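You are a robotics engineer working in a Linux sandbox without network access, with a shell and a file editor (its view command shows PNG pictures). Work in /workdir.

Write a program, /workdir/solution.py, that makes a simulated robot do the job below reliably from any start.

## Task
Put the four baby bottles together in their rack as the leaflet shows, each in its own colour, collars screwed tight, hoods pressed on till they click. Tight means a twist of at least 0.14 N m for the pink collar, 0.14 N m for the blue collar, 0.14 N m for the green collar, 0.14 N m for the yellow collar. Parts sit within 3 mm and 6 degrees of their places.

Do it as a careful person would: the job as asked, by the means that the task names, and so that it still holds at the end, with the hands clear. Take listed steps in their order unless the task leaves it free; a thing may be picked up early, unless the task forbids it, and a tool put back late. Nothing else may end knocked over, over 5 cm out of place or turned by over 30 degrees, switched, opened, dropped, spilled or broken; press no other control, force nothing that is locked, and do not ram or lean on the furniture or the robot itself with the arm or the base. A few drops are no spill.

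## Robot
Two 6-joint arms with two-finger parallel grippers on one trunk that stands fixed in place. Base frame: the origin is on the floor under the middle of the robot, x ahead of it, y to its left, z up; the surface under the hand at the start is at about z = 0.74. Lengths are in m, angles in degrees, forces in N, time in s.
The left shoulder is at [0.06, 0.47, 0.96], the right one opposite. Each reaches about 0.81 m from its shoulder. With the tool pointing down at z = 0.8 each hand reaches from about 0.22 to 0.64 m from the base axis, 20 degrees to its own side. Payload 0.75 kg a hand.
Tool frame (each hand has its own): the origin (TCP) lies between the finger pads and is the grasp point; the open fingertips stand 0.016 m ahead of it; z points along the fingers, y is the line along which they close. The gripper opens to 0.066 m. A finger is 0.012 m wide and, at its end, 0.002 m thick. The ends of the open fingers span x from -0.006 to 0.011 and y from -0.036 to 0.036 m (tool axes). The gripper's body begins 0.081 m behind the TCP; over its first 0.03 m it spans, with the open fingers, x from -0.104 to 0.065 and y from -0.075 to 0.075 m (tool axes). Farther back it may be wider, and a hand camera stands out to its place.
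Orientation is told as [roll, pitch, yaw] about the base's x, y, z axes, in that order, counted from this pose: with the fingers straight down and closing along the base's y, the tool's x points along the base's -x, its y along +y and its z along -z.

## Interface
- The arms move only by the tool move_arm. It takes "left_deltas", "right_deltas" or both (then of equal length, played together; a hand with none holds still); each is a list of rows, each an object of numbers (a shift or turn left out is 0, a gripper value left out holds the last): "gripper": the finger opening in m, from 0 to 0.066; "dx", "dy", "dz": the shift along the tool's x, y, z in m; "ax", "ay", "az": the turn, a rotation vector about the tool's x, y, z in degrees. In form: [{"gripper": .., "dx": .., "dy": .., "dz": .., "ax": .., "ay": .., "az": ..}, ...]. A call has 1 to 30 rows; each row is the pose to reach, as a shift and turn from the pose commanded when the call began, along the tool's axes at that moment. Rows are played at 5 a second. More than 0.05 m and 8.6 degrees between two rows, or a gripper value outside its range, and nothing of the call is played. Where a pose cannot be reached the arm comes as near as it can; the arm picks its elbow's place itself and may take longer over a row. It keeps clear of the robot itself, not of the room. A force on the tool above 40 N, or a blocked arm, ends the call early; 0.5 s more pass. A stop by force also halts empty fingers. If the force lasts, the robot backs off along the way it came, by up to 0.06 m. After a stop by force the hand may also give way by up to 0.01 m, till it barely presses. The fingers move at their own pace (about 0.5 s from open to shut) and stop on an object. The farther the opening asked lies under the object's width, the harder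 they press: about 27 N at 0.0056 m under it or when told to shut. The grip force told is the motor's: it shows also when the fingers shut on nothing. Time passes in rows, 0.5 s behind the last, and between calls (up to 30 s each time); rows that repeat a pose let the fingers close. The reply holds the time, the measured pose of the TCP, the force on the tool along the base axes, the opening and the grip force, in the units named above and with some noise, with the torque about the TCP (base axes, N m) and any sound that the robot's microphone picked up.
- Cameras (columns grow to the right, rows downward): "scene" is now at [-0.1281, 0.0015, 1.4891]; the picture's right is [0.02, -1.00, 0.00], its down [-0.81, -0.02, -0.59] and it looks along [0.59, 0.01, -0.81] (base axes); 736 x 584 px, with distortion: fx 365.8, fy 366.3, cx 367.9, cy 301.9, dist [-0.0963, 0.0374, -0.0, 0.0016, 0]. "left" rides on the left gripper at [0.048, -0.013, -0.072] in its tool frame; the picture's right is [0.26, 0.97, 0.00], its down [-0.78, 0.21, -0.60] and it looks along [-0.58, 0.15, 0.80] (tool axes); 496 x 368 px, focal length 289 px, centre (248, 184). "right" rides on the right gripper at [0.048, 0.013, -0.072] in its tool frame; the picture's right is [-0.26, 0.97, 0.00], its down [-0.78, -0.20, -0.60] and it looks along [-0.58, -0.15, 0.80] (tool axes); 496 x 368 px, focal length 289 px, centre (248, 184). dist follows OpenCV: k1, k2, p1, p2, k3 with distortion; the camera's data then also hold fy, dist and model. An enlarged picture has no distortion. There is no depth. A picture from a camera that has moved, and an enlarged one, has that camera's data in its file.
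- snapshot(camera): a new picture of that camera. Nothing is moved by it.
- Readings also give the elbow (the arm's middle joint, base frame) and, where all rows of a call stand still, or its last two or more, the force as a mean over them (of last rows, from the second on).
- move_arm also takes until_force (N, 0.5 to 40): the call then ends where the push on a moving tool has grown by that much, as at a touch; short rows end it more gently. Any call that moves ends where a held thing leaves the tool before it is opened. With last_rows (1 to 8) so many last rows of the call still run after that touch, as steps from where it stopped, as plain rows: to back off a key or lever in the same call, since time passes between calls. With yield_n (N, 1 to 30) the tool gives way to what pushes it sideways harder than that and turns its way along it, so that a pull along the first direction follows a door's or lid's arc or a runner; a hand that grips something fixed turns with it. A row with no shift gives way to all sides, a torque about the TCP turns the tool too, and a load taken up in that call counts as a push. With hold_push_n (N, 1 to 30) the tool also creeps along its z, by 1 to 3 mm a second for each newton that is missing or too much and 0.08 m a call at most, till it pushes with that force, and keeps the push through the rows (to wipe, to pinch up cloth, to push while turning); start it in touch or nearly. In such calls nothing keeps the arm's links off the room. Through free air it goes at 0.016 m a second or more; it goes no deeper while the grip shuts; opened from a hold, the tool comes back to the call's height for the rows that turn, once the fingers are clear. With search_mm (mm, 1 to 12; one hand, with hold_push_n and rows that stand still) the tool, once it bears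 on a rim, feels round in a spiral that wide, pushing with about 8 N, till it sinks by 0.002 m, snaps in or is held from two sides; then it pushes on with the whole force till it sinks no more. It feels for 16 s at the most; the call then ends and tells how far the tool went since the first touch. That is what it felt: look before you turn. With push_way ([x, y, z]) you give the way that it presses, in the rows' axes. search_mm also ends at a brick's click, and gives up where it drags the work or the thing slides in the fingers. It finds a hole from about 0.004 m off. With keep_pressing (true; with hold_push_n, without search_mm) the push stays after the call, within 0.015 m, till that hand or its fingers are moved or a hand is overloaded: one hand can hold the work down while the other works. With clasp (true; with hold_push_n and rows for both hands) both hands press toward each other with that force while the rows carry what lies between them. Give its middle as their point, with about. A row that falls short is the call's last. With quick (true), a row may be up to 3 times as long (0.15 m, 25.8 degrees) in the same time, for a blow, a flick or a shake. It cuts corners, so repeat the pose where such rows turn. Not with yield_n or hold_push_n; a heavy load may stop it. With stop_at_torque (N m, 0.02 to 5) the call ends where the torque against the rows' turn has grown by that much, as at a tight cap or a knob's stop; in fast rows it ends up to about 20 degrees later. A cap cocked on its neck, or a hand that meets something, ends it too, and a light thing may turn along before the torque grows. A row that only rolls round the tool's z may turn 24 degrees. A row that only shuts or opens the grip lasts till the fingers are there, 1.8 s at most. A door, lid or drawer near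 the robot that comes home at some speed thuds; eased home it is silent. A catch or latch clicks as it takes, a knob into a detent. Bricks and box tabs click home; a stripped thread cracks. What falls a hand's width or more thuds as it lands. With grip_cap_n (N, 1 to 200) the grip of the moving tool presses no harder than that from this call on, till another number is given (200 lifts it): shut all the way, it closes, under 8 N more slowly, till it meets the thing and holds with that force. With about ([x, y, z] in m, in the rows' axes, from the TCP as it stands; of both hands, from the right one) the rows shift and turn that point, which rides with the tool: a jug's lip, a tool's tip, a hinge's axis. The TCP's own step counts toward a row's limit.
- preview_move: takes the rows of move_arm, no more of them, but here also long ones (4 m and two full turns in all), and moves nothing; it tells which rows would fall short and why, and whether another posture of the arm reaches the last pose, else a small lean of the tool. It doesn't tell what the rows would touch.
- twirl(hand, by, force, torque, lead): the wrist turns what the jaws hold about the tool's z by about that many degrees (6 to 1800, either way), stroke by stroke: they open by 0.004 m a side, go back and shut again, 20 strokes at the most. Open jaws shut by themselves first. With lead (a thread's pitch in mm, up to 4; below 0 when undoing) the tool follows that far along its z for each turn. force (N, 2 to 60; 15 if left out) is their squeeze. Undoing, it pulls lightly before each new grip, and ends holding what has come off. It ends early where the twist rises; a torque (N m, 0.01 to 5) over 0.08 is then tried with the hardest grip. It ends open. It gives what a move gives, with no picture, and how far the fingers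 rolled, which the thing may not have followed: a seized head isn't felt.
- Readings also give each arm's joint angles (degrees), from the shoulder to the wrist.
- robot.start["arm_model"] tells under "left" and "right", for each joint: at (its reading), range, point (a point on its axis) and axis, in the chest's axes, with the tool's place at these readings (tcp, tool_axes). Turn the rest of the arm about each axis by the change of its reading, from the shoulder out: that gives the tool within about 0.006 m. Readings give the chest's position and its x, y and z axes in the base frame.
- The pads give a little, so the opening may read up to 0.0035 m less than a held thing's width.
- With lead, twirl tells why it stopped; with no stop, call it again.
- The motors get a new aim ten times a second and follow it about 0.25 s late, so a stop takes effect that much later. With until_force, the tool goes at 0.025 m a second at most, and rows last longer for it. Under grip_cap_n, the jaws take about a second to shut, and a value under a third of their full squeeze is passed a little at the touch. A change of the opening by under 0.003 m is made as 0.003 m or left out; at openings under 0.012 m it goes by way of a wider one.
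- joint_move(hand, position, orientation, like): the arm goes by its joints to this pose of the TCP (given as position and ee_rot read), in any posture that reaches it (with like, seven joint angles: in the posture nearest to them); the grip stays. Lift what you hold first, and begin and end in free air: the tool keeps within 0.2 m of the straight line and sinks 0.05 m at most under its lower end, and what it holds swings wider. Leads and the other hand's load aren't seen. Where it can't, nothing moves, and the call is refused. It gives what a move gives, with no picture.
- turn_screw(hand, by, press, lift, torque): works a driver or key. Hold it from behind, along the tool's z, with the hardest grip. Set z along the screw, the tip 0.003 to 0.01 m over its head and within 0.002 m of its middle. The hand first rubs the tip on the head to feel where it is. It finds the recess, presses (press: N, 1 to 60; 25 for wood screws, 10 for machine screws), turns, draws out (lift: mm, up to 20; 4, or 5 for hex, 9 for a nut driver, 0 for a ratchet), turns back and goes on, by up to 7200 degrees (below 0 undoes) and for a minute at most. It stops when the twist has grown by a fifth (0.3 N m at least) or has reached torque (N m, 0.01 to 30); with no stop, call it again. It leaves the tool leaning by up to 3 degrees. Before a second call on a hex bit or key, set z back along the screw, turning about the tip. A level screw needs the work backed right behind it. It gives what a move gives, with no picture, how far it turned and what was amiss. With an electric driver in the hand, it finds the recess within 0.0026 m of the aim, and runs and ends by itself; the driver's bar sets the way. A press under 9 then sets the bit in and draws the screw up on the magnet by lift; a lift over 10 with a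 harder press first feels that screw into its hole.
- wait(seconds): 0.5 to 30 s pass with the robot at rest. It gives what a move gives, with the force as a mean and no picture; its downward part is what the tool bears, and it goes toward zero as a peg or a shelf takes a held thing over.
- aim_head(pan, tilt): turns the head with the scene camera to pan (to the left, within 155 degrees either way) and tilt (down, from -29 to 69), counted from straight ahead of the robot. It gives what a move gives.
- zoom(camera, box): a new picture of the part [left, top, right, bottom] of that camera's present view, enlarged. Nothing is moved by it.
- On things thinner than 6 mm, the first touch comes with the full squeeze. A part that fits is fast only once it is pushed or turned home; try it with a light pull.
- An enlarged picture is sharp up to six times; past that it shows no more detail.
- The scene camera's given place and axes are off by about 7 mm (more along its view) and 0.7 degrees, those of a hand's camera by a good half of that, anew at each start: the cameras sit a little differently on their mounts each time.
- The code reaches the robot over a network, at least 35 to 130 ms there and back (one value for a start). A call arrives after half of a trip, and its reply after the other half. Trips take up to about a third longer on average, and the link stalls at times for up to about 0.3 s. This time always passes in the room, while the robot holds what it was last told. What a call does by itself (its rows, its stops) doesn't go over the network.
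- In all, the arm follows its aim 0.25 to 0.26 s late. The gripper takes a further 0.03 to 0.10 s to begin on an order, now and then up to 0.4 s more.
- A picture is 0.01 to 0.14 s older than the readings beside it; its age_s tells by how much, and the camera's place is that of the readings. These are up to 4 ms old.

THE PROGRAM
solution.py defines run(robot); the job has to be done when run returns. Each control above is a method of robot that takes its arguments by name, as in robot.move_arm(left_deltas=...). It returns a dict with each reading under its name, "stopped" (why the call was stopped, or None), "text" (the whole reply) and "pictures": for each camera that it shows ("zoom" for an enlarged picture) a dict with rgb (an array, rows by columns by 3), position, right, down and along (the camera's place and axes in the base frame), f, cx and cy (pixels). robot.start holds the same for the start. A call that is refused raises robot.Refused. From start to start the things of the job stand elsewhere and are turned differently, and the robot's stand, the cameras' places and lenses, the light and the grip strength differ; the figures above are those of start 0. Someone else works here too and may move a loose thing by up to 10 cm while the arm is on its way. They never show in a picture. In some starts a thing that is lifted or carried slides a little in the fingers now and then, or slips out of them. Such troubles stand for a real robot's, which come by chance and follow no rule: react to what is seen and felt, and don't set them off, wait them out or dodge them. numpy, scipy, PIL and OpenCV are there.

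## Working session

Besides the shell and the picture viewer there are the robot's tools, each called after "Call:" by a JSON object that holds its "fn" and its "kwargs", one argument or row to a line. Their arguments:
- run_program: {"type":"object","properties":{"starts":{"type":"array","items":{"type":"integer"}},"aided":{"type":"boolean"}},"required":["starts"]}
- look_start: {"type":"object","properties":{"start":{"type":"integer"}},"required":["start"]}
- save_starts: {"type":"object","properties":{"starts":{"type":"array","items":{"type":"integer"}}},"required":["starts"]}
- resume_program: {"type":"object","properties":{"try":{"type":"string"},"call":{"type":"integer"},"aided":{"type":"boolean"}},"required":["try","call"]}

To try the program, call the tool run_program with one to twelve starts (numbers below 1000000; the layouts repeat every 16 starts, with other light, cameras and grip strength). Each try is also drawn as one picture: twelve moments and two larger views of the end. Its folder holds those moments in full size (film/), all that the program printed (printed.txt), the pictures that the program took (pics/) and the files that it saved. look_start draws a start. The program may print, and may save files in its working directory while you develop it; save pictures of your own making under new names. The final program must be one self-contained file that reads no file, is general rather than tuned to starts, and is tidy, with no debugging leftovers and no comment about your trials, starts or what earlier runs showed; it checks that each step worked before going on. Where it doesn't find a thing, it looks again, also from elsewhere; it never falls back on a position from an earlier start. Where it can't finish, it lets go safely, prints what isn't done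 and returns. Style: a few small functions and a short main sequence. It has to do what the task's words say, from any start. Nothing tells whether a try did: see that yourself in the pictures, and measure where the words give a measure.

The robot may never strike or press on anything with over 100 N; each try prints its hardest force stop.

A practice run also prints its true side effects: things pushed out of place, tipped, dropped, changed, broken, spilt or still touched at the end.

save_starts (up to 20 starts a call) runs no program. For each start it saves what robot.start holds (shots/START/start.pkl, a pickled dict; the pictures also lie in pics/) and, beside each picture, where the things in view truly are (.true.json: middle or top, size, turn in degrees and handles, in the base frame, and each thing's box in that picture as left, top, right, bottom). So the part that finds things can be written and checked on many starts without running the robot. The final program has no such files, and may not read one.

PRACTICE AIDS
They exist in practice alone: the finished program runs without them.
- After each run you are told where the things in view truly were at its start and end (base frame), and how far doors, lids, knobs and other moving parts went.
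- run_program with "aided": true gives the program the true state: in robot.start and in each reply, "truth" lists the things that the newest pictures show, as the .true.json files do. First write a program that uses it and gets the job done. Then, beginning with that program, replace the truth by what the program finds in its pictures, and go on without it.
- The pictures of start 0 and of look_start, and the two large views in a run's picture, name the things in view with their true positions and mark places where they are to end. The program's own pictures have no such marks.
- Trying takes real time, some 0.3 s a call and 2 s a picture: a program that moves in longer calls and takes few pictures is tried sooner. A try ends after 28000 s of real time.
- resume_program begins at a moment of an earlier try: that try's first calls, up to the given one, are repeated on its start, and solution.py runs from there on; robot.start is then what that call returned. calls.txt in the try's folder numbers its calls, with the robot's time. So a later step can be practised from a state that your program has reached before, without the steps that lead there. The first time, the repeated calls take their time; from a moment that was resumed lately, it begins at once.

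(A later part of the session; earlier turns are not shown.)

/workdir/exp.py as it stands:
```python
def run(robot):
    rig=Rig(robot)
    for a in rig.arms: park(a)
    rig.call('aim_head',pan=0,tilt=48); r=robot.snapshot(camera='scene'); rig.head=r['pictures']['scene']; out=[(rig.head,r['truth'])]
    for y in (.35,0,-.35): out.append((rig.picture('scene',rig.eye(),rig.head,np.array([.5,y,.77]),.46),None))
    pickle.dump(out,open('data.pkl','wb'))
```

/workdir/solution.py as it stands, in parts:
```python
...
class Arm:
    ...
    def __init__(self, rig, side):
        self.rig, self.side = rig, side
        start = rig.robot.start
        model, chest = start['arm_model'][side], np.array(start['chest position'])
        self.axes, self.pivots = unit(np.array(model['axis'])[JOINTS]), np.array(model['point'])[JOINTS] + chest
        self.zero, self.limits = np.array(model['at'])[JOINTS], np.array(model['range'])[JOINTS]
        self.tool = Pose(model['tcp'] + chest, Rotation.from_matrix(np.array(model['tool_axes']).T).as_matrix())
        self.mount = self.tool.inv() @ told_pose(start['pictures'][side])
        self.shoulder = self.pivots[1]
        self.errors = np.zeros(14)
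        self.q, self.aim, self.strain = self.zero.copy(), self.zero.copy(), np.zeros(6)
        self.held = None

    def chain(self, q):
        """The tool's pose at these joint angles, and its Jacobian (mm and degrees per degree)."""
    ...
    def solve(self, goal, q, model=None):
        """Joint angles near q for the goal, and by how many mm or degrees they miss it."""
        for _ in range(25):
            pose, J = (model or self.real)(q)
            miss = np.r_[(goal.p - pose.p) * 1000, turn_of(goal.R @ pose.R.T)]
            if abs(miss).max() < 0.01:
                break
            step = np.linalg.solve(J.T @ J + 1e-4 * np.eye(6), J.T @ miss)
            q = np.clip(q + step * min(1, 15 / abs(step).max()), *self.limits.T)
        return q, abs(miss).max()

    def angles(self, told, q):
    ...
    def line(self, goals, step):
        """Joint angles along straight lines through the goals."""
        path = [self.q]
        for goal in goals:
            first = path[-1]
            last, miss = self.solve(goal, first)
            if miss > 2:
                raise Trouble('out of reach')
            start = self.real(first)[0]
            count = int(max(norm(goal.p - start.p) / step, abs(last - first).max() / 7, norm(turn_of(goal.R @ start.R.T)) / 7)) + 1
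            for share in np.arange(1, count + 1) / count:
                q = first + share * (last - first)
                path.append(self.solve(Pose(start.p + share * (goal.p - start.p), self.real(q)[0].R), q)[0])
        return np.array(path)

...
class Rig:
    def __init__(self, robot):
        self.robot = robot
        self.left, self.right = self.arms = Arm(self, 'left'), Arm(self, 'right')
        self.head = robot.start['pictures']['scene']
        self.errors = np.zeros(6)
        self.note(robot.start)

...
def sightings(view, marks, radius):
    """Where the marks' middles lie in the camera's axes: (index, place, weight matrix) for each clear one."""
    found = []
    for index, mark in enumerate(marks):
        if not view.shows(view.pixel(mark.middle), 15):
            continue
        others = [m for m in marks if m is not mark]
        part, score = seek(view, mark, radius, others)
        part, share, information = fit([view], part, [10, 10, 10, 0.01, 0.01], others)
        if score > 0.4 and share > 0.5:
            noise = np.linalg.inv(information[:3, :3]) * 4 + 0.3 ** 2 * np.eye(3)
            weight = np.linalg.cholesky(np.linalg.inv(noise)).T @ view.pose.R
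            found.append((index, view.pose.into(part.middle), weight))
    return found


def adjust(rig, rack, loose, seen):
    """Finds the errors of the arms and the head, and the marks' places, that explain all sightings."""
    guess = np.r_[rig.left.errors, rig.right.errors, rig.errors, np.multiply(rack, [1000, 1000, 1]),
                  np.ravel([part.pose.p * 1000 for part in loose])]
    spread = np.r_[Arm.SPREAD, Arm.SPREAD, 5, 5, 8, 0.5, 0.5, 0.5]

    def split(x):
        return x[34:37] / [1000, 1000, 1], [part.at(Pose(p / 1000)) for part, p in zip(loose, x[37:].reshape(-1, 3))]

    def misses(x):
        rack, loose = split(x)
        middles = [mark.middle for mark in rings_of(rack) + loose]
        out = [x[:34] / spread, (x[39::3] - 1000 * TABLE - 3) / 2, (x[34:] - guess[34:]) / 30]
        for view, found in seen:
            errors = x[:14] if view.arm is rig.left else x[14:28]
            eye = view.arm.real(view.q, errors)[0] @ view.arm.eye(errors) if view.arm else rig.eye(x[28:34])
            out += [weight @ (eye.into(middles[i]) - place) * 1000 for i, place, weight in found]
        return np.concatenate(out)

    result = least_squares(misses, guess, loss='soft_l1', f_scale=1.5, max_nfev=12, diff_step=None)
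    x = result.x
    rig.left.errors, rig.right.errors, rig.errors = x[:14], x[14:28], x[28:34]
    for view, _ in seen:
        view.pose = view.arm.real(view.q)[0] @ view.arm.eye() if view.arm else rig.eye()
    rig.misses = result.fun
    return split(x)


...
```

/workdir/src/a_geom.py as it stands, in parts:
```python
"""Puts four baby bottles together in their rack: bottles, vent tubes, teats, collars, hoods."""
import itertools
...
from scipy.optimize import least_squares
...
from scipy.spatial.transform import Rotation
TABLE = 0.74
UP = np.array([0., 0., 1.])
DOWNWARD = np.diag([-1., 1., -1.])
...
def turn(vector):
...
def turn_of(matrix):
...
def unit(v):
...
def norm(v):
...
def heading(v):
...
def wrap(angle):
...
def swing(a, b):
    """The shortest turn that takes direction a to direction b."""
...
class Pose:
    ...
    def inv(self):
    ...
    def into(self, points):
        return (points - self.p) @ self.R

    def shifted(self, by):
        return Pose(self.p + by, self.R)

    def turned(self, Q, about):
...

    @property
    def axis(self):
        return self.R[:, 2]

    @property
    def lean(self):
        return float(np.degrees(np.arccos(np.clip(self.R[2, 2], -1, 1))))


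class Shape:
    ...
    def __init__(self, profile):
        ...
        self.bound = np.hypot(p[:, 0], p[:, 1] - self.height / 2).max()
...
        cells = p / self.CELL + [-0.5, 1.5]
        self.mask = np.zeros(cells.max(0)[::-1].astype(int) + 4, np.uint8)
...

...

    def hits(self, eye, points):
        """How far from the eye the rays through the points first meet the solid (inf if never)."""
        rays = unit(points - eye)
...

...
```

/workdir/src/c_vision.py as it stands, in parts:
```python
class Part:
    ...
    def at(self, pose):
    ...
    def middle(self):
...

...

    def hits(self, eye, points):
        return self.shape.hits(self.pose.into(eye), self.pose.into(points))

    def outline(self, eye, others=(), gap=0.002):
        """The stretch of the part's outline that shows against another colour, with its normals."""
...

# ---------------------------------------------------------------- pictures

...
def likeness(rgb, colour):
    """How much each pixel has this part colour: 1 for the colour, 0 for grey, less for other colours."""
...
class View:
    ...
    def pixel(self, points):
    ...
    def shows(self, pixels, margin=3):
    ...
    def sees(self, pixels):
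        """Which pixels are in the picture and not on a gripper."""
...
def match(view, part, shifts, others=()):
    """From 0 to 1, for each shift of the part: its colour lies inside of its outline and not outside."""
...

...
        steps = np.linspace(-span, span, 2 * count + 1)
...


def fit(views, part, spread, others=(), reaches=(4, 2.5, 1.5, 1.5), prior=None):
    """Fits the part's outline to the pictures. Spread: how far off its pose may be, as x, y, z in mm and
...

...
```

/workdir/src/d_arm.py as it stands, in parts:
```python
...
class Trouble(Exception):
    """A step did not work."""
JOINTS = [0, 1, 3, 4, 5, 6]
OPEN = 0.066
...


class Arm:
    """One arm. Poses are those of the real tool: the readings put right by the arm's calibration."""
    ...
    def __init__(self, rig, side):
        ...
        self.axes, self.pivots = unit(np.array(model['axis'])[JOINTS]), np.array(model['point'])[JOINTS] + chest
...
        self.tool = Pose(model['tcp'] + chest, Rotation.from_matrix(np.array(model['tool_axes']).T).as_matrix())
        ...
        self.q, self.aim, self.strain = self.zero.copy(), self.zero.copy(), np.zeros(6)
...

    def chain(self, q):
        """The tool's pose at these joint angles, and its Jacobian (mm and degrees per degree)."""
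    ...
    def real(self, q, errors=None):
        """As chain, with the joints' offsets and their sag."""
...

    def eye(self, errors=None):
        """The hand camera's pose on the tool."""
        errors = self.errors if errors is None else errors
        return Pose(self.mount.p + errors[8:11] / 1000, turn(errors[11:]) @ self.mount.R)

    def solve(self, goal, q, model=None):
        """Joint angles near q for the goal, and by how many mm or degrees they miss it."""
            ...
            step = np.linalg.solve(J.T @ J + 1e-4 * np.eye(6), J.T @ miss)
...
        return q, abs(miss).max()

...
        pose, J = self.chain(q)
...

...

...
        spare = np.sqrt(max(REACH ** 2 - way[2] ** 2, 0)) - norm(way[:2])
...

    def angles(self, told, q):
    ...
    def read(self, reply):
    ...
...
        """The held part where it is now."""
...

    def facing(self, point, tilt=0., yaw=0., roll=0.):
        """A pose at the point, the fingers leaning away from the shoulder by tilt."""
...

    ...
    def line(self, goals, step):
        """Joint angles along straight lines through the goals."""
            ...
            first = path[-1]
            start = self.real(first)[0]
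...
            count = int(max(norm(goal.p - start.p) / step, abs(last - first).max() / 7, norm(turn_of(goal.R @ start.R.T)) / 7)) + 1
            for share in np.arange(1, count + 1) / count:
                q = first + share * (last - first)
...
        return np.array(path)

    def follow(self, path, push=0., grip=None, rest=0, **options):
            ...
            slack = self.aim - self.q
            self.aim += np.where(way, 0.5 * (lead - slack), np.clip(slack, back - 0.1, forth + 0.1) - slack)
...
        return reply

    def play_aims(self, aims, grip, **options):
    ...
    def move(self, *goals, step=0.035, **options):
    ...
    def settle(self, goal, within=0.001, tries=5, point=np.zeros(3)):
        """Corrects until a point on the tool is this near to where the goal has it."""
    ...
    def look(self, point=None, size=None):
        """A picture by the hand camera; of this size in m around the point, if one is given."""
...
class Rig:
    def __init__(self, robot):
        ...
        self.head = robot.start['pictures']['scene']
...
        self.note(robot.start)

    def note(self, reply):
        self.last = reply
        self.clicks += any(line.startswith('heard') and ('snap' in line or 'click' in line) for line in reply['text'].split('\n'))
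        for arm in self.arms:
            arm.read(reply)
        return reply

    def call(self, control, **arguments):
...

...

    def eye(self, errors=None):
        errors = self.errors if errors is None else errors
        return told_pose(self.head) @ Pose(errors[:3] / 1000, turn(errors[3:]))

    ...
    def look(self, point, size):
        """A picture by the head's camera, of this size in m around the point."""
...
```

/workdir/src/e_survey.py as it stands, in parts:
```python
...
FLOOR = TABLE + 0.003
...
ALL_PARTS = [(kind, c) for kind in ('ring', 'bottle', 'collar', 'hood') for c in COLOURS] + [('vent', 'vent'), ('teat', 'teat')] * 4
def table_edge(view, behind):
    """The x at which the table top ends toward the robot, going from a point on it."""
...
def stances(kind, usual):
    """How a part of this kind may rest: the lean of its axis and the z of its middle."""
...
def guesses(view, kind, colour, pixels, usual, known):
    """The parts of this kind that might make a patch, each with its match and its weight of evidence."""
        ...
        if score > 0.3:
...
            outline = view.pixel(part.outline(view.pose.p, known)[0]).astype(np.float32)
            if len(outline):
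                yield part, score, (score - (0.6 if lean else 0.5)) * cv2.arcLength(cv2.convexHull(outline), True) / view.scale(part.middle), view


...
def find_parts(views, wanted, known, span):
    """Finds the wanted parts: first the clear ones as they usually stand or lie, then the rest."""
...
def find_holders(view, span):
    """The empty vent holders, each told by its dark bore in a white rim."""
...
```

```bash
cd /workdir
python3 - <<'E'
s=open('src/c_vision.py').read()
a=s.index("def seek("); b=s.index("def fit(")
s=s[:a]+'''def seek(view, parts, radius, others=(), plane=np.eye(3)[:2]):
    """The shift of the parts within a radius, level or in a plane, that matches best, and how well."""
    shift = np.zeros(3)
    for span, count in ((radius, min(int(radius / 0.002) + 1, 24)), (0.003, 3)):
        steps = np.linspace(-span, span, 2 * count + 1)
        shifts = np.array(list(itertools.product(steps, steps))) @ plane
        scores = np.mean([match(view, part.shifted(shift), shifts,
                                [*others, *(p.shifted(shift) for p in parts if p is not part)]) for part in parts], 0)
        shift = shift + shifts[scores.argmax()]
    return shift, scores.max()


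'''+s[b:]
s=s.replace("    def hits(self, eye, points):\n        return self.shape",'''    def columns(self):
        """Upright cylinders that enclose the part: x, y, radius, top."""
        r, z = self.shape.skin.T
        centres = self.pose.out(np.outer(z, UP))
        return np.c_[centres[:, :2], r, centres[:, 2] + r * norm(self.pose.axis[:2])]

    def hits(self, eye, points):
        return self.shape''')
open('src/c_vision.py','w').write(s)
s=open('src/a_geom.py').read()
s=s.replace("        cells = p / self.CELL","        self.skin = np.vstack([np.linspace(a, a + step, int(abs(step[1]) / 0.012) + 1, endpoint=False)\n                               for a, step in zip(p, self.steps) if a[0] > 0])\n        cells = p / self.CELL")
open('src/a_geom.py','w').write(s)
s=open('src/e_survey.py').read()
s=s.replace("            part, score = seek(view, part, 0.002, known)\n","            shift, score = seek(view, [part], 0.002, known)\n            part = part.shifted(shift)\n")
s=s.replace("yield part, score, (score - 0.5) * cv2","yield part, score, (score - (0.6 if lean else 0.5)) * cv2")
open('src/e_survey.py','w').write(s)

s=open('src/d_arm.py').read()
s=s.replace("OPEN = 0.066\n","OPEN = 0.066\nWRIST = np.array([0, 0, -0.2])\nREACH = 0.598\n")
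s=s.replace("self.zero, self.limits = np.array(model['at'])[JOINTS], np.array(model['range'])[JOINTS]","self.zero, self.limits = np.array(model['at'])[JOINTS], np.array(model['range'])[JOINTS] + [4, -4]")
s=s.replace("            q = np.clip(q + step * min(1, 15 / abs(step).max()), *self.limits.T)\n        return q, abs(miss).max()\n",'''            q = q + step * min(1, 15 / abs(step).max())
        return q, abs(miss).max()

    def posture(self, goal):
        """Joint angles for the goal with the elbow up and the wrist bent; None if there are none."""
        q = np.array([self.zero[0], 25, 70, 0, 70, 0.])
        q[0] += self.axes[0, 2] * wrap(heading(goal.out(WRIST) - self.shoulder) - heading(self.chain(q)[0].p - self.shoulder))
        pose, J = self.chain(q)
        q[5] = heading(swing(goal.axis, pose.axis) @ goal.R[:, 0] @ pose.R) * (J[3:, 5] @ pose.axis)
        q, miss = self.solve(goal, q)
        q[5] = wrap(q[5])
        fits = miss < 1 and q[4] > 10 and abs(q[3]) < 125 and (q == np.clip(q, *self.limits.T)).all()
        return q if fits else None

    def stretch(self, pose):
        return norm(pose.out(WRIST) - self.shoulder)

    def within_reach(self, pose):
        """The pose, drawn toward the shoulder as far as it takes to reach it."""
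        way = pose.out(WRIST) - self.shoulder
        spare = np.sqrt(REACH ** 2 - way[2] ** 2) - norm(way[:2])
        return pose.shifted(unit(way * [1, 1, 0]) * min(spare, 0))
''')
s=s.replace('''            last, miss = self.solve(goal, first)
            if miss > 2:
                raise Trouble('out of reach')
            start = self.real(first)[0]
''','''            start = self.real(first)[0]
            last = self.posture(goal) if norm(turn_of(goal.R @ start.R.T)) > 20 else None
            last, miss = self.solve(goal, first if last is None else last)
            if miss > 3:
                raise Trouble('a pose is out of reach')
''')
s=s.replace("path.append(self.solve(Pose(start.p + share * (goal.p - start.p), self.real(q)[0].R), q)[0])","path.append(self.solve(self.within_reach(Pose(start.p + share * (goal.p - start.p), self.real(q)[0].R)), q)[0])")
s=s.replace("        spare = np.sqrt(REACH ** 2 - way[2] ** 2)","        spare = np.sqrt(max(REACH ** 2 - way[2] ** 2, 0))")
s=s.replace("np.clip(slack, back - 0.1, forth + 0.1) - slack)\n        return reply\n","""np.clip(slack, back - 0.1, forth + 0.1) - slack)
        if self.held and self.width < 0.5 * self.held_width:
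            part, self.held = self.held, None
            raise Trouble(f'the {part} slipped out')
        return reply
""")
s=s.replace("        self.held = None\n\n    def chain","        self.held, self.held_width, self.parked = None, 0., False\n\n    def chain")
s=s.replace("    def facing(self,","    @property\n    def load(self):\n        \"\"\"The held part where it is now.\"\"\"\n        return self.held.at(self.pose @ self.held.pose)\n\n    def facing(self,")
s=s.replace("        self.errors = np.zeros(6)\n        self.note","        self.errors, self.clicks = np.zeros(6), 0\n        self.note")
s=s.replace("        self.last = reply\n","        self.last = reply\n        self.clicks += any(line.startswith('heard') and ('snap' in line or 'click' in line) for line in reply['text'].split('\\n'))\n")
s=s.replace("    def eye(self, errors=None):\n        errors = self.errors if errors is None else errors\n        return told_pose","    def other(self, arm):\n        return self.right if arm is self.left else self.left\n\n    def eye(self, errors=None):\n        errors = self.errors if errors is None else errors\n        return told_pose")
open('src/d_arm.py','w').write(s)
E
cat > src/f_plan.py <<'E'


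# ---------------------------------------------------------------- choosing grasps and ways

PAD = np.array([0.0025, 0, 0.010])
TIP_CORNERS = np.array([[0.011, 0, 0.016], [-0.006, 0, 0.016]])
SPINS = [Pose([0, 0, 0], turn(UP * angle)) for angle in range(0, 360, 15)]
Grip = namedtuple('Grip', 'width height force')
FROM_ABOVE = dict(bottle=Grip(0.0376, 0.084, 12), vent=Grip(0.0144, 0.0465, 9), teat=Grip(0.0296, 0.005, 7),
                  collar=Grip(0.0528, 0.003, 16), hood=Grip(0.05, 0.022, 9))  # height: of the fingertips
FROM_ANY_SIDE = dict(bottle=[(Grip(0.051, 0.04, 12), 60, 120)], teat=[(Grip(0.0366, 0.001, 7), 70, 130)],
                     vent=[(Grip(0.0076, 0.018, 12), 70, 130), (Grip(0.037, 0.044, 9), 60, 130)],
                     collar=[(Grip(0.0528, 0.006, 16), 80, 180)], hood=[(Grip(0.052, 0.01, 9), 70, 180)])  # of the pads
Plan = namedtuple('Plan', 'cost arm part grip grasp colour')


def tool_on(height, tilt, tips=True):
    """The tool's pose in a part's axes: leaning off the axis by tilt, the fingertips or the pads at a height."""
    R = turn([0, -tilt, 0]) @ DOWNWARD
    return Pose(UP * (height - tips * ((TIP_CORNERS - PAD) @ R[2]).min()) - R @ PAD, R)


def all_round(frame, tool):
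    return [frame @ spin @ tool for spin in SPINS]


def spread_for(grip):
    return min(grip.width + 0.014, OPEN)


def gripper_points(arm, opening):
    """Points on the fingers, the body and the camera, in the tool's axes; the fingertips come first."""
    fingers = [(PAD[0] + i * (0.0085 + 0.15 * s), side * (opening / 2 + j * (0.002 + 0.25 * s)), 0.016 - s)
               for s in (0, 0.008, 0.016, 0.025, 0.035, 0.05, 0.065, 0.08) for i in (-1, 0, 1) for j in (0, 1) for side in (-1, 1)]
    body = list(itertools.product(np.linspace(-0.104, 0.065, 9), np.linspace(-0.075, 0.075, 8), [-0.081]))
    wrist = list(itertools.product((-0.06, 0, 0.06), (-0.06, 0, 0.06), (-0.13, -0.2)))
    return np.vstack([fingers, body, wrist, arm.mount.p + 0.018 * np.vstack([np.eye(3), -np.eye(3)])])


def pose_costs(arm, poses, opening, things, wall=np.inf, lift=0.05):
    """How poor each pose is: stretched, twisted, or near to things, the table or whatever stands behind a wall."""
    R, p = np.array([pose.R for pose in poses]), np.array([pose.p for pose in poses])
    way = p + R @ WRIST - arm.shoulder
    stretch = np.maximum(np.linalg.norm(way, axis=1), np.linalg.norm(way + UP * lift, axis=1))
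    twist = np.degrees(np.arccos(np.clip((R[:, :2, 1] * unit(way[:, 1::-1] * [-1, 1])).sum(1), -1, 1)))
    costs = np.where(stretch < REACH, np.maximum(stretch - 0.57, 0) * 200 + twist * 0.03, np.inf)
    columns = np.vstack([[[9, 9, 0, 0]]] + [t.columns() for t in things if norm((t.middle - p.mean(0))[:2]) < 0.26])
    local = gripper_points(arm, opening)
    for i in np.flatnonzero(costs < np.inf):
        points = poses[i].out(local)
        aside = np.linalg.norm(points[:, None, :2] - columns[:, :2], axis=2) - columns[:, 2]
        room = min(np.maximum(aside, points[:, 2:] - columns[:, 3]).min(), points[48:, 2].min() - FLOOR - 0.008,
                   (wall + 0.2 * (points[:, 2] - TABLE) - points[:, 0]).min(), 4 * (points[:, 2].min() - FLOOR) + 0.008)
        costs[i] += max(0.014 - room, 0) * 800 + 40 * (room < 0.001)
    return costs


def cheapest(arm, poses, costs):
    """The cheapest of the poses that the arm can take, with its cost."""
    for i in np.argsort(costs)[:30]:
        if costs[i] < np.inf and arm.posture(poses[i]) is not None:
            return costs[i], poses[i]
    return np.inf, None


def carried_points(arm):
    points = gripper_points(arm, arm.width)
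    if arm.held:
        r, z = arm.held.shape.skin.T
        points = np.vstack([points] + [arm.held.pose.out(spin.out(np.c_[r, 0 * r, z])) for spin in SPINS[::3]])
    return points


def travel(arm, goal, things):
    """Goes up, across above all things, and down to the goal."""
    top, points = max([thing.columns()[:, 3].max() for thing in things], default=0.9), carried_points(arm)
    stops = [arm.within_reach(pose.shifted(UP * max(top + 0.025 - pose.out(points)[:, 2].min(), 0))) for pose in (arm.pose, goal)]
    short = norm(goal.p - arm.pose.p) < 0.045 and norm(turn_of(goal.R @ arm.pose.R.T)) < 20
    arm.parked = False
    if arm.move(*([] if short else stops), arm.within_reach(goal))['stopped']:
        raise Trouble(f'the {arm.side} arm was stopped on its way')


def park(arm, things):
    if not arm.parked:
        travel(arm, arm.facing(np.array([0.3, np.sign(arm.shoulder[1]) * 0.55, 1.04])), things)
    arm.parked = True
E
sed -i 's/^import itertools$/import itertools\nfrom collections import namedtuple/' src/a_geom.py
rm src/f_calib.py; cat > src/g_bench.py <<'E'


# ---------------------------------------------------------------- what stands where

class Bench:
    """The loose parts, the vent holders, and for each colour the stack that has grown on its ring."""

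    def __init__(self, rig):
        self.rig, self.loose, self.holders, self.stacks = rig, [], [], {}
        self.edge = 0.2

    def things(self, *but):
        return [t for t in self.loose + self.holders + sum(self.stacks.values(), []) if not any(t is b for b in but)]

    @property
    def span(self):
        return self.edge, self.edge + 0.42

    def wall(self, part):
        """The x behind which the leaflet may stand."""
        return max(self.edge + 0.37, part.middle[0] + 0.035)

    def go(self, arm, goal):
        park(self.rig.other(arm), self.things())
        travel(arm, goal, self.things())

    def overview(self):
        for arm in self.rig.arms:
            park(arm, self.things())
        return [self.rig.look(np.array([0.48, y, 0.77]), 0.48) for y in (0.03, 0.36, -0.35)]

    def find_rack(self):
        for _ in range(3):
            view = self.overview()[0]
            rings = find_parts([view], ALL_PARTS[:4], [], (0.25, 0.75))
            if len(rings) == 4 and all(abs(norm(r.middle - np.mean([r.middle for r in rings], 0)) - 0.0636) < 0.008 for r in rings):
                self.stacks = {ring.colour: [ring] for ring in rings}
                return view
        raise Trouble('the rack is not to be seen')

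    def follow_rack(self, view):
        """Finds the stacks again if they no longer stand where they stood."""
        parts = sum(self.stacks.values(), [])
        if len(parts) == 4:
            self.find_rack()
        elif seek(view, parts, 0.002)[1] < 0.5:
            shift = seek(view, parts, 0.11)[0]
            for colour, stack in self.stacks.items():
                stack = [part.shifted(shift) for part in stack]
                self.stacks[colour] = [part.shifted(seek(view, stack, 0.02)[0]) for part in stack]

    def survey(self):
        views, wanted = self.overview(), list(ALL_PARTS)
        self.follow_rack(views[0])
        known = sum(self.stacks.values(), [])
        for part in known + [arm.held for arm in self.rig.arms if arm.held]:
            wanted.remove((part.kind, part.colour))
        self.loose = find_parts(views, wanted, known, self.span)
        self.holders = [holder for view in views for holder in find_holders(view, self.span)]
        return views


def sightings(view, marks, radius):
    """Where the marks' middles lie in the camera's axes: (index, place, weight matrix) for each clear one."""
    shown = [mark for mark in marks if view.shows(view.pixel(mark.middle), 0)]
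    shift = seek(view, shown, radius)[0] if shown else np.zeros(3)
    marks, found = [mark.shifted(shift) for mark in marks], []
    for index, mark in enumerate(marks):
        if view.shows(view.pixel(mark.middle), 15):
            others = [m for m in marks if m is not mark]
            shift, score = seek(view, [mark], 0.006 + radius / 6, others)
            part, share, information = fit([view], mark.shifted(shift), [10, 10, 10, 0.01, 0.01], others)
            if score > 0.5 and share > 0.55:
                noise = np.linalg.inv(information[:3, :3]) * 4 + (0.6 if part.kind in ('bottle', 'hood') else 0.3) ** 2 * np.eye(3)
                found.append((index, view.pose.into(part.middle), np.linalg.cholesky(np.linalg.inv(noise)).T @ view.pose.R))
    return found


def adjust(rig, marks, seen):
    """Finds the errors of the arms and the head, and the marks' places, that explain all sightings."""
    guess = np.r_[rig.left.errors, rig.right.errors, rig.errors, np.ravel([mark.middle * 1000 for mark in marks])]
    spread = np.r_[Arm.SPREAD, Arm.SPREAD, 5, 5, 8, 0.5, 0.5, 0.5]
    levels = 1000 * np.array([stances(mark.kind, True)[0][1] for mark in marks])
    leeway = np.array([0.5 if mark.kind == 'ring' else 2 for mark in marks])

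    def misses(x):
        middles = x[34:].reshape(-1, 3)
        out = [x[:34] / spread, (middles[:, 2] - levels) / leeway, (x[34:] - guess[34:]) / 30]
        for view, found in seen:
            errors = x[:14] if view.arm is rig.left else x[14:28]
            eye = view.arm.real(view.q, errors)[0] @ view.arm.eye(errors) if view.arm else rig.eye(x[28:34])
            out += [weight @ (eye.into(middles[i] / 1000) - place) * 1000 for i, place, weight in found]
        return np.concatenate(out)

    x = guess + least_squares(lambda step: misses(guess + step), 0 * guess, loss='soft_l1', f_scale=1.5, max_nfev=12,
                              x_scale=20, diff_step=None).x
    rig.left.errors, rig.right.errors, rig.errors = x[:14], x[14:28], x[28:34]
    rig.misses = misses(x)
    return [mark.shifted(middle / 1000 - mark.middle) for mark, middle in zip(marks, x[34:].reshape(-1, 3))]


def calibrate(bench):
    """Looks at the parts from many poses, to learn how far the arms' and cameras' readings are off."""
    rig, views = bench.rig, bench.survey()
    rings = [stack[0] for stack in bench.stacks.values()]
    marks = rings + [part for part in bench.loose if part.kind != 'vent' and part.pose.lean < 1]
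    seen = [(view, sightings(view, marks, 0.003)) for view in views]
    rack = np.mean([ring.middle for ring in rings], 0)
    for arm in rig.arms:
        own = np.mean([mark.middle for mark in marks if (mark.middle[1] - rack[1]) * arm.shoulder[1] > 0], 0)
        for count, (point, reach, z, tilt, roll) in enumerate((
                (rack, 0.52, 0.95, 0, 0), (rack, 0.58, 0.9, 15, 0), (rack, 0.54, 0.91, 0, 80), (rack, 0.54, 0.91, 0, -80),
                (own, 0.5, 0.94, 0, -90), (own, 0.42, 0.94, 0, 0), (own, 0.5, 0.94, 0, 90), (own, 0.44, 0.93, 25, 0))):
            way = (point - arm.shoulder) * [1, 1, 0]
            point = arm.shoulder * [1, 1, 0] + unit(way) * min(norm(way), reach) + UP * z
            bench.go(arm, arm.facing(np.minimum(point, [bench.edge + 0.26, 9, 9]), tilt, roll=roll))
            view = arm.look()
            seen.append((view, sightings(view, marks, 0.06 if count < 2 else 0.03)))
            if count in (0, 1, 3, 7):
                marks = adjust(rig, marks, seen)
        if sum(len(found) > 0 for view, found in seen if view.arm is arm) < 5:
            raise Trouble(f'the {arm.side} hand\'s camera makes out too few parts')


def look_round(bench):
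    """Finds the rack, the table's edge and the parts, before and after the calibration."""
    rig = bench.rig
    rig.call('aim_head', pan=0, tilt=48)
    rig.head = rig.robot.snapshot(camera='scene')['pictures']['scene']
    for step in (calibrate, Bench.survey):
        view = bench.find_rack()
        middles = np.array([stack[0].middle for stack in bench.stacks.values()])
        bench.edge = table_edge(view, (middles[:, 0].min() - 0.055, middles[:, 1].mean()))
        step(bench)
    bench.edge = max(bench.edge, min(part.middle[0] for part in bench.loose) - 0.1)
E
cat > src/h_handle.py <<'E'


# ---------------------------------------------------------------- picking up

SEATS = dict(bottle=-0.0005, vent=0.0553, teat=0.045, collar=-0.0078, hood=0.0145)  # above the foot of the part below


def seat_of(bench, kind, colour):
    return Pose(bench.stacks[colour][-1].pose.p + UP * SEATS[kind])


def put_costs(bench, arm, kind, colour, tool):
    poses = all_round(seat_of(bench, kind, colour), tool)
    return poses, pose_costs(arm, poses, spread_for(FROM_ABOVE[kind]), bench.things(*bench.stacks[colour]))


def upright_plans(bench, arm, parts, colours):
    """Plans that take a standing part from above and put it in place with the same grasp."""
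    kind = parts[0].kind
    grip = FROM_ABOVE[kind]
    for tilt in range(0, 46, 5):
        tool = tool_on(grip.height, tilt)
        puts = {colour: put_costs(bench, arm, kind, colour, tool)[1].min() for colour in colours}
        for part in parts:
            colour = min((c for c in colours if part.colour in (c, kind)), key=puts.get)
            poses = all_round(part.pose, tool)
            costs = pose_costs(arm, poses, spread_for(grip), bench.things(part), bench.wall(part))
            costs += puts[colour] + 0.12 * abs(tilt - 12)
            yield from (Plan(cost, arm, part, grip, pose, colour) for cost, pose in zip(costs, poses))


def fallen_plans(bench, arm, parts):
    """Plans that take a part from any side, to hand it over."""
    for part in parts:
        for grip, least, most in FROM_ANY_SIDE[part.kind]:
            poses = [pose for tilt in range(least, most + 1, 10) for sign in (1, -1)
                     for pose in all_round(part.pose, tool_on(grip.height, sign * tilt, False)) if pose.lean > 130]
            if poses:
                costs = pose_costs(arm, poses, spread_for(grip), bench.things(part), bench.wall(part))
                yield from (Plan(cost + 20 + 0.1 * (180 - pose.lean) + 15 * abs(pose.R[2, 1]), arm, part, grip, pose, None)
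                            for cost, pose in zip(costs, poses))


def best_plan(bench, parts, colours):
    plans = []
    for arm in bench.rig.arms:
        near = [part for part in parts if norm(part.middle - arm.shoulder) < 0.8]
        standing = [part for part in near if part.pose.lean < 35]
        plans += upright_plans(bench, arm, standing, colours) if standing else []
        plans += fallen_plans(bench, arm, [part for part in near if part.pose.lean >= 35])
    for plan in sorted(plans, key=lambda plan: plan.cost)[:60]:
        if plan.cost < np.inf and plan.arm.posture(plan.grasp) is not None:
            return plan
    raise Trouble(f'there is no way to take the {parts[0]}')


def examine(bench, plan):
    """Looks at the part from above its grasp, and gives it as it is found there."""
    arm, part = plan.arm, plan.part
    top = max(part.columns()[:, 3].max(), FLOOR + 0.065)
    rise = top + 0.025 - plan.grasp.out(TIP_CORNERS)[:, 2].min()
    pose = plan.grasp.shifted(UP * rise)
    bench.go(arm, pose.shifted(pose.R[:, 0] * (0.02 + max(rise * pose.R[2, 0] * -1, 0))))
    arm.grip(OPEN)
    view, others = arm.look(), bench.things(part)
    pixels = view.pixel(part.bulk + np.array(list(itertools.product(np.arange(-0.03, 0.03, 0.0025), repeat=2))) @ np.eye(3)[:2])
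    shift, score = seek(view, [part], 0.012, others)
    options = [(part.shifted(shift), score, 0)]
    if part.kind == 'vent' and part.middle[2] < 0.8 or part.pose.lean > 35:
        options += [guess[:3] for guess in guesses(view, part.kind, part.colour, pixels, part.kind == 'vent', others)]
    fits = [fit([view], found, [5, 5, 2.5, 8, 4] if found.pose.lean > 1 else [5, 5, 2, 0.1, 0.1], others)[:2] + (score,)
            for found, score, _ in options]
    found, share, score = max(fits, key=lambda f: f[1] + f[2])
    note('examine', view, found, [(round(f[0].pose.lean), round(f[0].pose.p[2], 3), round(f[1], 2), round(float(f[2]), 2)) for f in fits], (found.middle - part.middle) * 1000)
    if score < 0.45 or share < 0.4:
        raise Trouble(f'the {part} is not where it was')
    bench.loose = [found if other is part else other for other in bench.loose]
    return found, view


def close_on(arm, part, grip, grasp, back, things=()):
    """Comes in to the grasp from this far back, shuts the fingers and checks the width."""
    arm.move(grasp.shifted(back), grip=spread_for(grip))
    arm.settle(grasp.shifted(back), 0.0015, 3)
    arm.move(grasp, step=0.008)
    arm.settle(grasp, 0.0018, 2)
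    note('at', arm.look(), part, (arm.pose.p - grasp.p) * 1000, arm.force)
    arm.grip(0, grip_cap_n=grip.force)
    if not -0.0055 < arm.width - grip.width < 0.004:
        width = arm.width
        arm.grip(spread_for(grip))
        arm.move(grasp.shifted(back), step=0.01)
        raise Trouble(f'the fingers shut to {width} m, not on the {part}')
    held = arm.pose.inv() @ part.pose
    arm.held, arm.held_width = part.at(held.shifted([0, -held.out(UP * grip.height)[1], 0])), arm.width


def check_hold(arm, others):
    """Looks how the part sits in the fingers, as it may have slid."""
    view, part = arm.look(), arm.load
    found, share, _ = fit([view], part, [1.5, 1.5, 1, 0.4, 0.4], others)
    slid = part.shifted(seek(view, [part], 0.012, others, arm.pose.R.T[::2])[0])
    slid, better, _ = fit([view], slid, [4, 4, 4, 6, 6], others, (7, 5, 3, 2, 1.5, 1.5), part)
    note('hold', view, found, round(share, 2), arm.pose.R.T @ (found.pose.p - part.pose.p) * 1000, round(better, 2), arm.pose.R.T @ (slid.pose.p - part.pose.p) * 1000, turn_of(slid.pose.R @ part.pose.R.T), arm.width)
    arm.held = part.at(arm.pose.inv() @ (slid if better > share + 0.12 else found).pose)
    return view


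def take(bench, parts, colours):
    """Picks up the handiest of the parts. Gives the arm that holds it."""
    plan = best_plan(bench, parts, colours)
    for _ in range(3):
        before = plan
        part, view = examine(bench, plan)
        plan = best_plan(bench, [part], colours)
        note('plan', None, part, plan.arm.side, round(plan.cost, 1), round(180 - plan.grasp.lean), plan.grip.width, plan.colour)
        if plan.arm is before.arm and norm(plan.grasp.p - before.grasp.p) < 0.012 and norm(turn_of(plan.grasp.R @ before.grasp.R.T)) < 35:
            break
    arm, grip, grasp = plan.arm, plan.grip, plan.grasp
    clear = max(part.shape.height - grip.height, 0) + 0.008
    back = part.pose.axis * clear if plan.colour else -grasp.axis * 0.03
    if plan.arm is not before.arm or norm(turn_of(grasp.R @ arm.pose.R.T)) > 35:
        bench.go(arm, grasp.shifted(back + UP * 0.02))
    close_on(arm, part, grip, grasp, back)
    bench.loose = [other for other in bench.loose if other is not part]
    bench.origin = arm.pose
    if part.in_holder:
        bench.holders.append(Part('holder', None, Pose([*part.pose.p[:2], FLOOR])))
    arm.move(arm.within_reach(arm.pose.shifted(UP * 0.05)), step=0.012)
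    check_hold(arm, bench.things())
    return arm if plan.colour else hand_over(bench, arm, colours)


def meeting(bench, giver, taker, colours):
    """Poses of both hands in free air in which the taker gets the part from above its top."""
    kind, options = giver.held.kind, []
    grip, mine = FROM_ABOVE[kind], giver.held.pose.inv()
    giver_points = cKDTree(mine.out(gripper_points(giver, giver.width)))
    frames = [Pose([0.36, 0, 1.0], turn([-np.sign(taker.shoulder[1]) * lean, 0, 0])) for lean in (0, 25, 50, 75, 100)]
    for tilt in (10, 20, 30, -20, -30):
        tool = tool_on(grip.height, tilt)
        put = min(put_costs(bench, taker, kind, c, tool)[1].min() for c in colours if giver.held.colour in (c, kind))
        points = np.vstack([tool.out(gripper_points(taker, opening)) for opening in (grip.width, spread_for(grip))])
        room = np.array([giver_points.query(spin.out(points))[0].min() for spin in SPINS])
        bodies = np.array([giver_points.query(spin.out(points[points[:, 2] > points[:, 2].min() + 0.05]))[0].min() for spin in SPINS])
        tight = np.maximum(0.01 - room, 0) * 2000 + np.maximum(0.035 - bodies, 0) * 600 + put + 0.1 * abs(tilt - 15)
        for frame in frames:
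            gives, takes = all_round(frame, mine), all_round(frame, tool)
            a, b = (pose_costs(arm, poses, 0.03, [], lift=0) + [12 * (1 + pose.axis[2]) + 8 * pose.axis[1] * np.sign(arm.shoulder[1])
                                                               for pose in poses] for arm, poses in ((giver, gives), (taker, takes)))
            options += [(a[i] + b[j] + tight[j - i], gives[i], takes[j], (SPINS[j - i] @ tool))
                        for i in range(len(SPINS)) for j in range(len(SPINS))]
    for cost, give, get, tool in sorted(options, key=lambda option: option[0])[:200]:
        if cost < np.inf and giver.posture(give) is not None and taker.posture(get) is not None:
            note('meeting', None, giver.held, round(cost, 1), giver.posture(give), taker.posture(get))
            return give, tool
    raise Trouble(f'the hands cannot pass the {giver.held}')


def hand_over(bench, giver, colours):
    """Passes a part that was picked up lying to the other hand. Gives that arm."""
    taker, grip = bench.rig.other(giver), FROM_ABOVE[giver.held.kind]
    give, tool = meeting(bench, giver, taker, colours)
    bench.go(giver, give)
    check_hold(giver, [])
    part = giver.load
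    back = part.pose.axis * (part.shape.height - grip.height + 0.012)
    taker.grip(OPEN)
    travel(taker, (part.pose @ tool).shifted(back + part.pose.axis * 0.07), bench.things())
    views = []
    for extra in (0.03, 0):
        taker.move((part.pose @ tool).shifted(back + part.pose.axis * extra), step=0.015)
        views.append(taker.look())
        shift, score = seek(views[-1], [part], 0.012, (), part.pose.R.T[:2])
        part, share, _ = fit(views, part.shifted(shift), [5, 5, 5, 5, 5])
        note('offered', views[-1], part, round(share, 2), (part.pose.p - giver.load.pose.p) * 1000, turn_of(part.pose.R @ giver.load.pose.R.T))
    if share < 0.4:
        raise Trouble(f'the {taker.side} hand does not make out the {part}')
    close_on(taker, part, grip, part.pose @ tool, back)
    giver.held = None
    giver.grip(min(giver.width + 0.014, OPEN))
    giver.move(giver.pose.shifted(-giver.pose.axis * 0.06), step=0.012)
    away = np.sign(giver.shoulder[1]) * np.array([0, 0.1, 0])
    giver.move(giver.within_reach(giver.pose.shifted(away)))
    park(giver, bench.things())
    check_hold(taker, [])
    return taker


# ---------------------------------------------------------------- putting in place

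def locate(bench, view, colour, others=()):
    """Puts a stack's place right from a picture of its top part."""
    stack = bench.stacks[colour]
    top, others = stack[-1], [*bench.things(stack[-1]), *others]
    shift, score = seek(view, [top], 0.015, [other for other in others if other not in stack])
    others = [other.shifted(shift) if other in stack else other for other in others]
    found, share, _ = fit([view], top.shifted(shift), [5, 5, 1, 0.1, 0.1], others)
    note('locate', view, found, round(float(score), 2), round(share, 2), (found.pose.p - top.pose.p) * 1000)
    if score < 0.4 or share < 0.4:
        raise Trouble(f'the {top} is not where it was')
    bench.stacks[colour] = [part.shifted((found.pose.p - top.pose.p) * [1, 1, 0]) for part in stack]


def side_view(arm, view, pose, target):
    """A pose beside this one from which the target shows past the fingers and what they hold."""
    def shown(option):
        view.pose = option @ arm.eye()
        points = target.outline(view.pose.p, [arm.held.at(option @ arm.held.pose)])[0]
        return view.sees(view.pixel(points)[None]).sum() * view.shows(view.pixel(target.middle), 50) if len(points) else 0
    options = [arm.within_reach(pose.shifted(pose.R @ [x, y, 0] * [1, 1, 0])) for x in (0.01, 0.03, 0.05) for y in (-0.07, -0.05, 0.05, 0.07)]
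    return max(options, key=lambda option: shown(option) * (1 - 2 * norm(option.p - pose.p)))


def put(bench, arm, colours):
    """Sets the held part on the stack where it belongs. Gives that stack's colour."""
    kind = arm.held.kind

    def aim(colour):
        poses, costs = put_costs(bench, arm, kind, colour, arm.held.pose.inv())
        return (*cheapest(arm, poses, costs + [0.5 * (norm(turn_of(p.R @ arm.pose.R.T)) > 10) for p in poses]), colour)

    cost, pose, colour = min((aim(c) for c in colours if arm.held.colour in (c, kind)), key=lambda a: a[0])
    if pose is None:
        raise Trouble(f'the {arm.held} cannot be brought to its place')
    seat = seat_of(bench, kind, colour)
    clear = max(part.columns()[:, 3].max() for part in bench.stacks[colour]) - seat.p[2] + 0.006
    top = max(thing.columns()[:, 3].max() for stack in bench.stacks.values() for thing in stack)
    bench.go(arm, side_view(arm, arm.look(), pose.shifted(UP * (max(top - seat.p[2], clear) + 0.015)), bench.stacks[colour][-1]))
    view = check_hold(arm, bench.things())
    locate(bench, view, colour, [arm.load])
    seat, pose = seat_of(bench, kind, colour), aim(colour)[1]
    if pose is None:
        raise Trouble(f'the {arm.held} cannot be brought to its place')
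    arm.move(arm.within_reach(pose.shifted(UP * (arm.pose.p[2] - pose.p[2]))), pose.shifted(UP * clear), step=0.02)
    arm.settle(pose.shifted(UP * clear), 0.0008, 4, arm.held.pose.p)
    note('above', arm.look(), arm.load, (arm.load.pose.p - seat.p) * 1000)
    lower(arm, pose, seat, clear)
    part = arm.held.at(seat)
    let_go(arm, max(part.shape.height - FROM_ABOVE[kind].height, 0.02) + 0.015)
    check_seat(bench, arm, part, colour)
    return colour


def lower(arm, pose, seat, clear):
    """Lowers the held part till it bears; if it hangs on a rim, rocks it in."""
    arm.move(pose, step=0.005)
    arm.move(pose, pose, push=3)
    note('down', arm.look(), arm.load, (arm.load.pose.p - seat.p) * 1000, arm.force)
    for radius in (0.002, 0.004):
        if arm.load.pose.p[2] - seat.p[2] > 0.004:
            arm.move(*[pose.shifted(spin.out(np.array([radius, 0, 0]))) for spin in SPINS[::2]], pose, push=2)
            note('rocked', None, arm.load, (arm.load.pose.p - seat.p) * 1000, arm.force)
    if arm.load.pose.p[2] - seat.p[2] > 0.005:
        arm.move(pose.shifted(UP * clear), step=0.01)
        raise Trouble(f'the {arm.held} does not go down')


def let_go(arm, rise):
    pose = arm.pose
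    arm.move(pose, pose)
    arm.held = None
    arm.grip(min(arm.width + 0.014, OPEN))
    arm.move(arm.within_reach(pose.shifted(UP * rise)), step=0.012)


def check_seat(bench, arm, part, colour):
    """Looks whether the part sits on its stack; if it sits askew, it counts as loose again."""
    arm.move(arm.pose.shifted(arm.pose.R[:, 0] * [0.025, 0.025, 0] + UP * 0.01), grip=OPEN)
    view, others = arm.look(), bench.things()
    shift, score = seek(view, [part], 0.008, others)
    found, share, _ = fit([view], part.shifted(shift), [3, 3, 1.5, 3, 3], others, prior=part)
    note('seat', view, found, round(float(score), 2), round(share, 2), (found.pose.p - part.pose.p) * 1000, round(found.pose.lean, 1))
    if score < 0.35 or share < 0.3:
        raise Trouble(f'the {part} is not on its stack')
    if norm((found.bulk - part.bulk)[:2]) > 0.0045 or found.pose.lean > 7:
        bench.askew = found
        raise Trouble(f'the {part} sits askew')
    bench.stacks[colour].append(part)
E
sed -i 's/^from scipy.spatial import ConvexHull$/from scipy.spatial import ConvexHull, cKDTree/' src/a_geom.py
```

```text
(no output)
```

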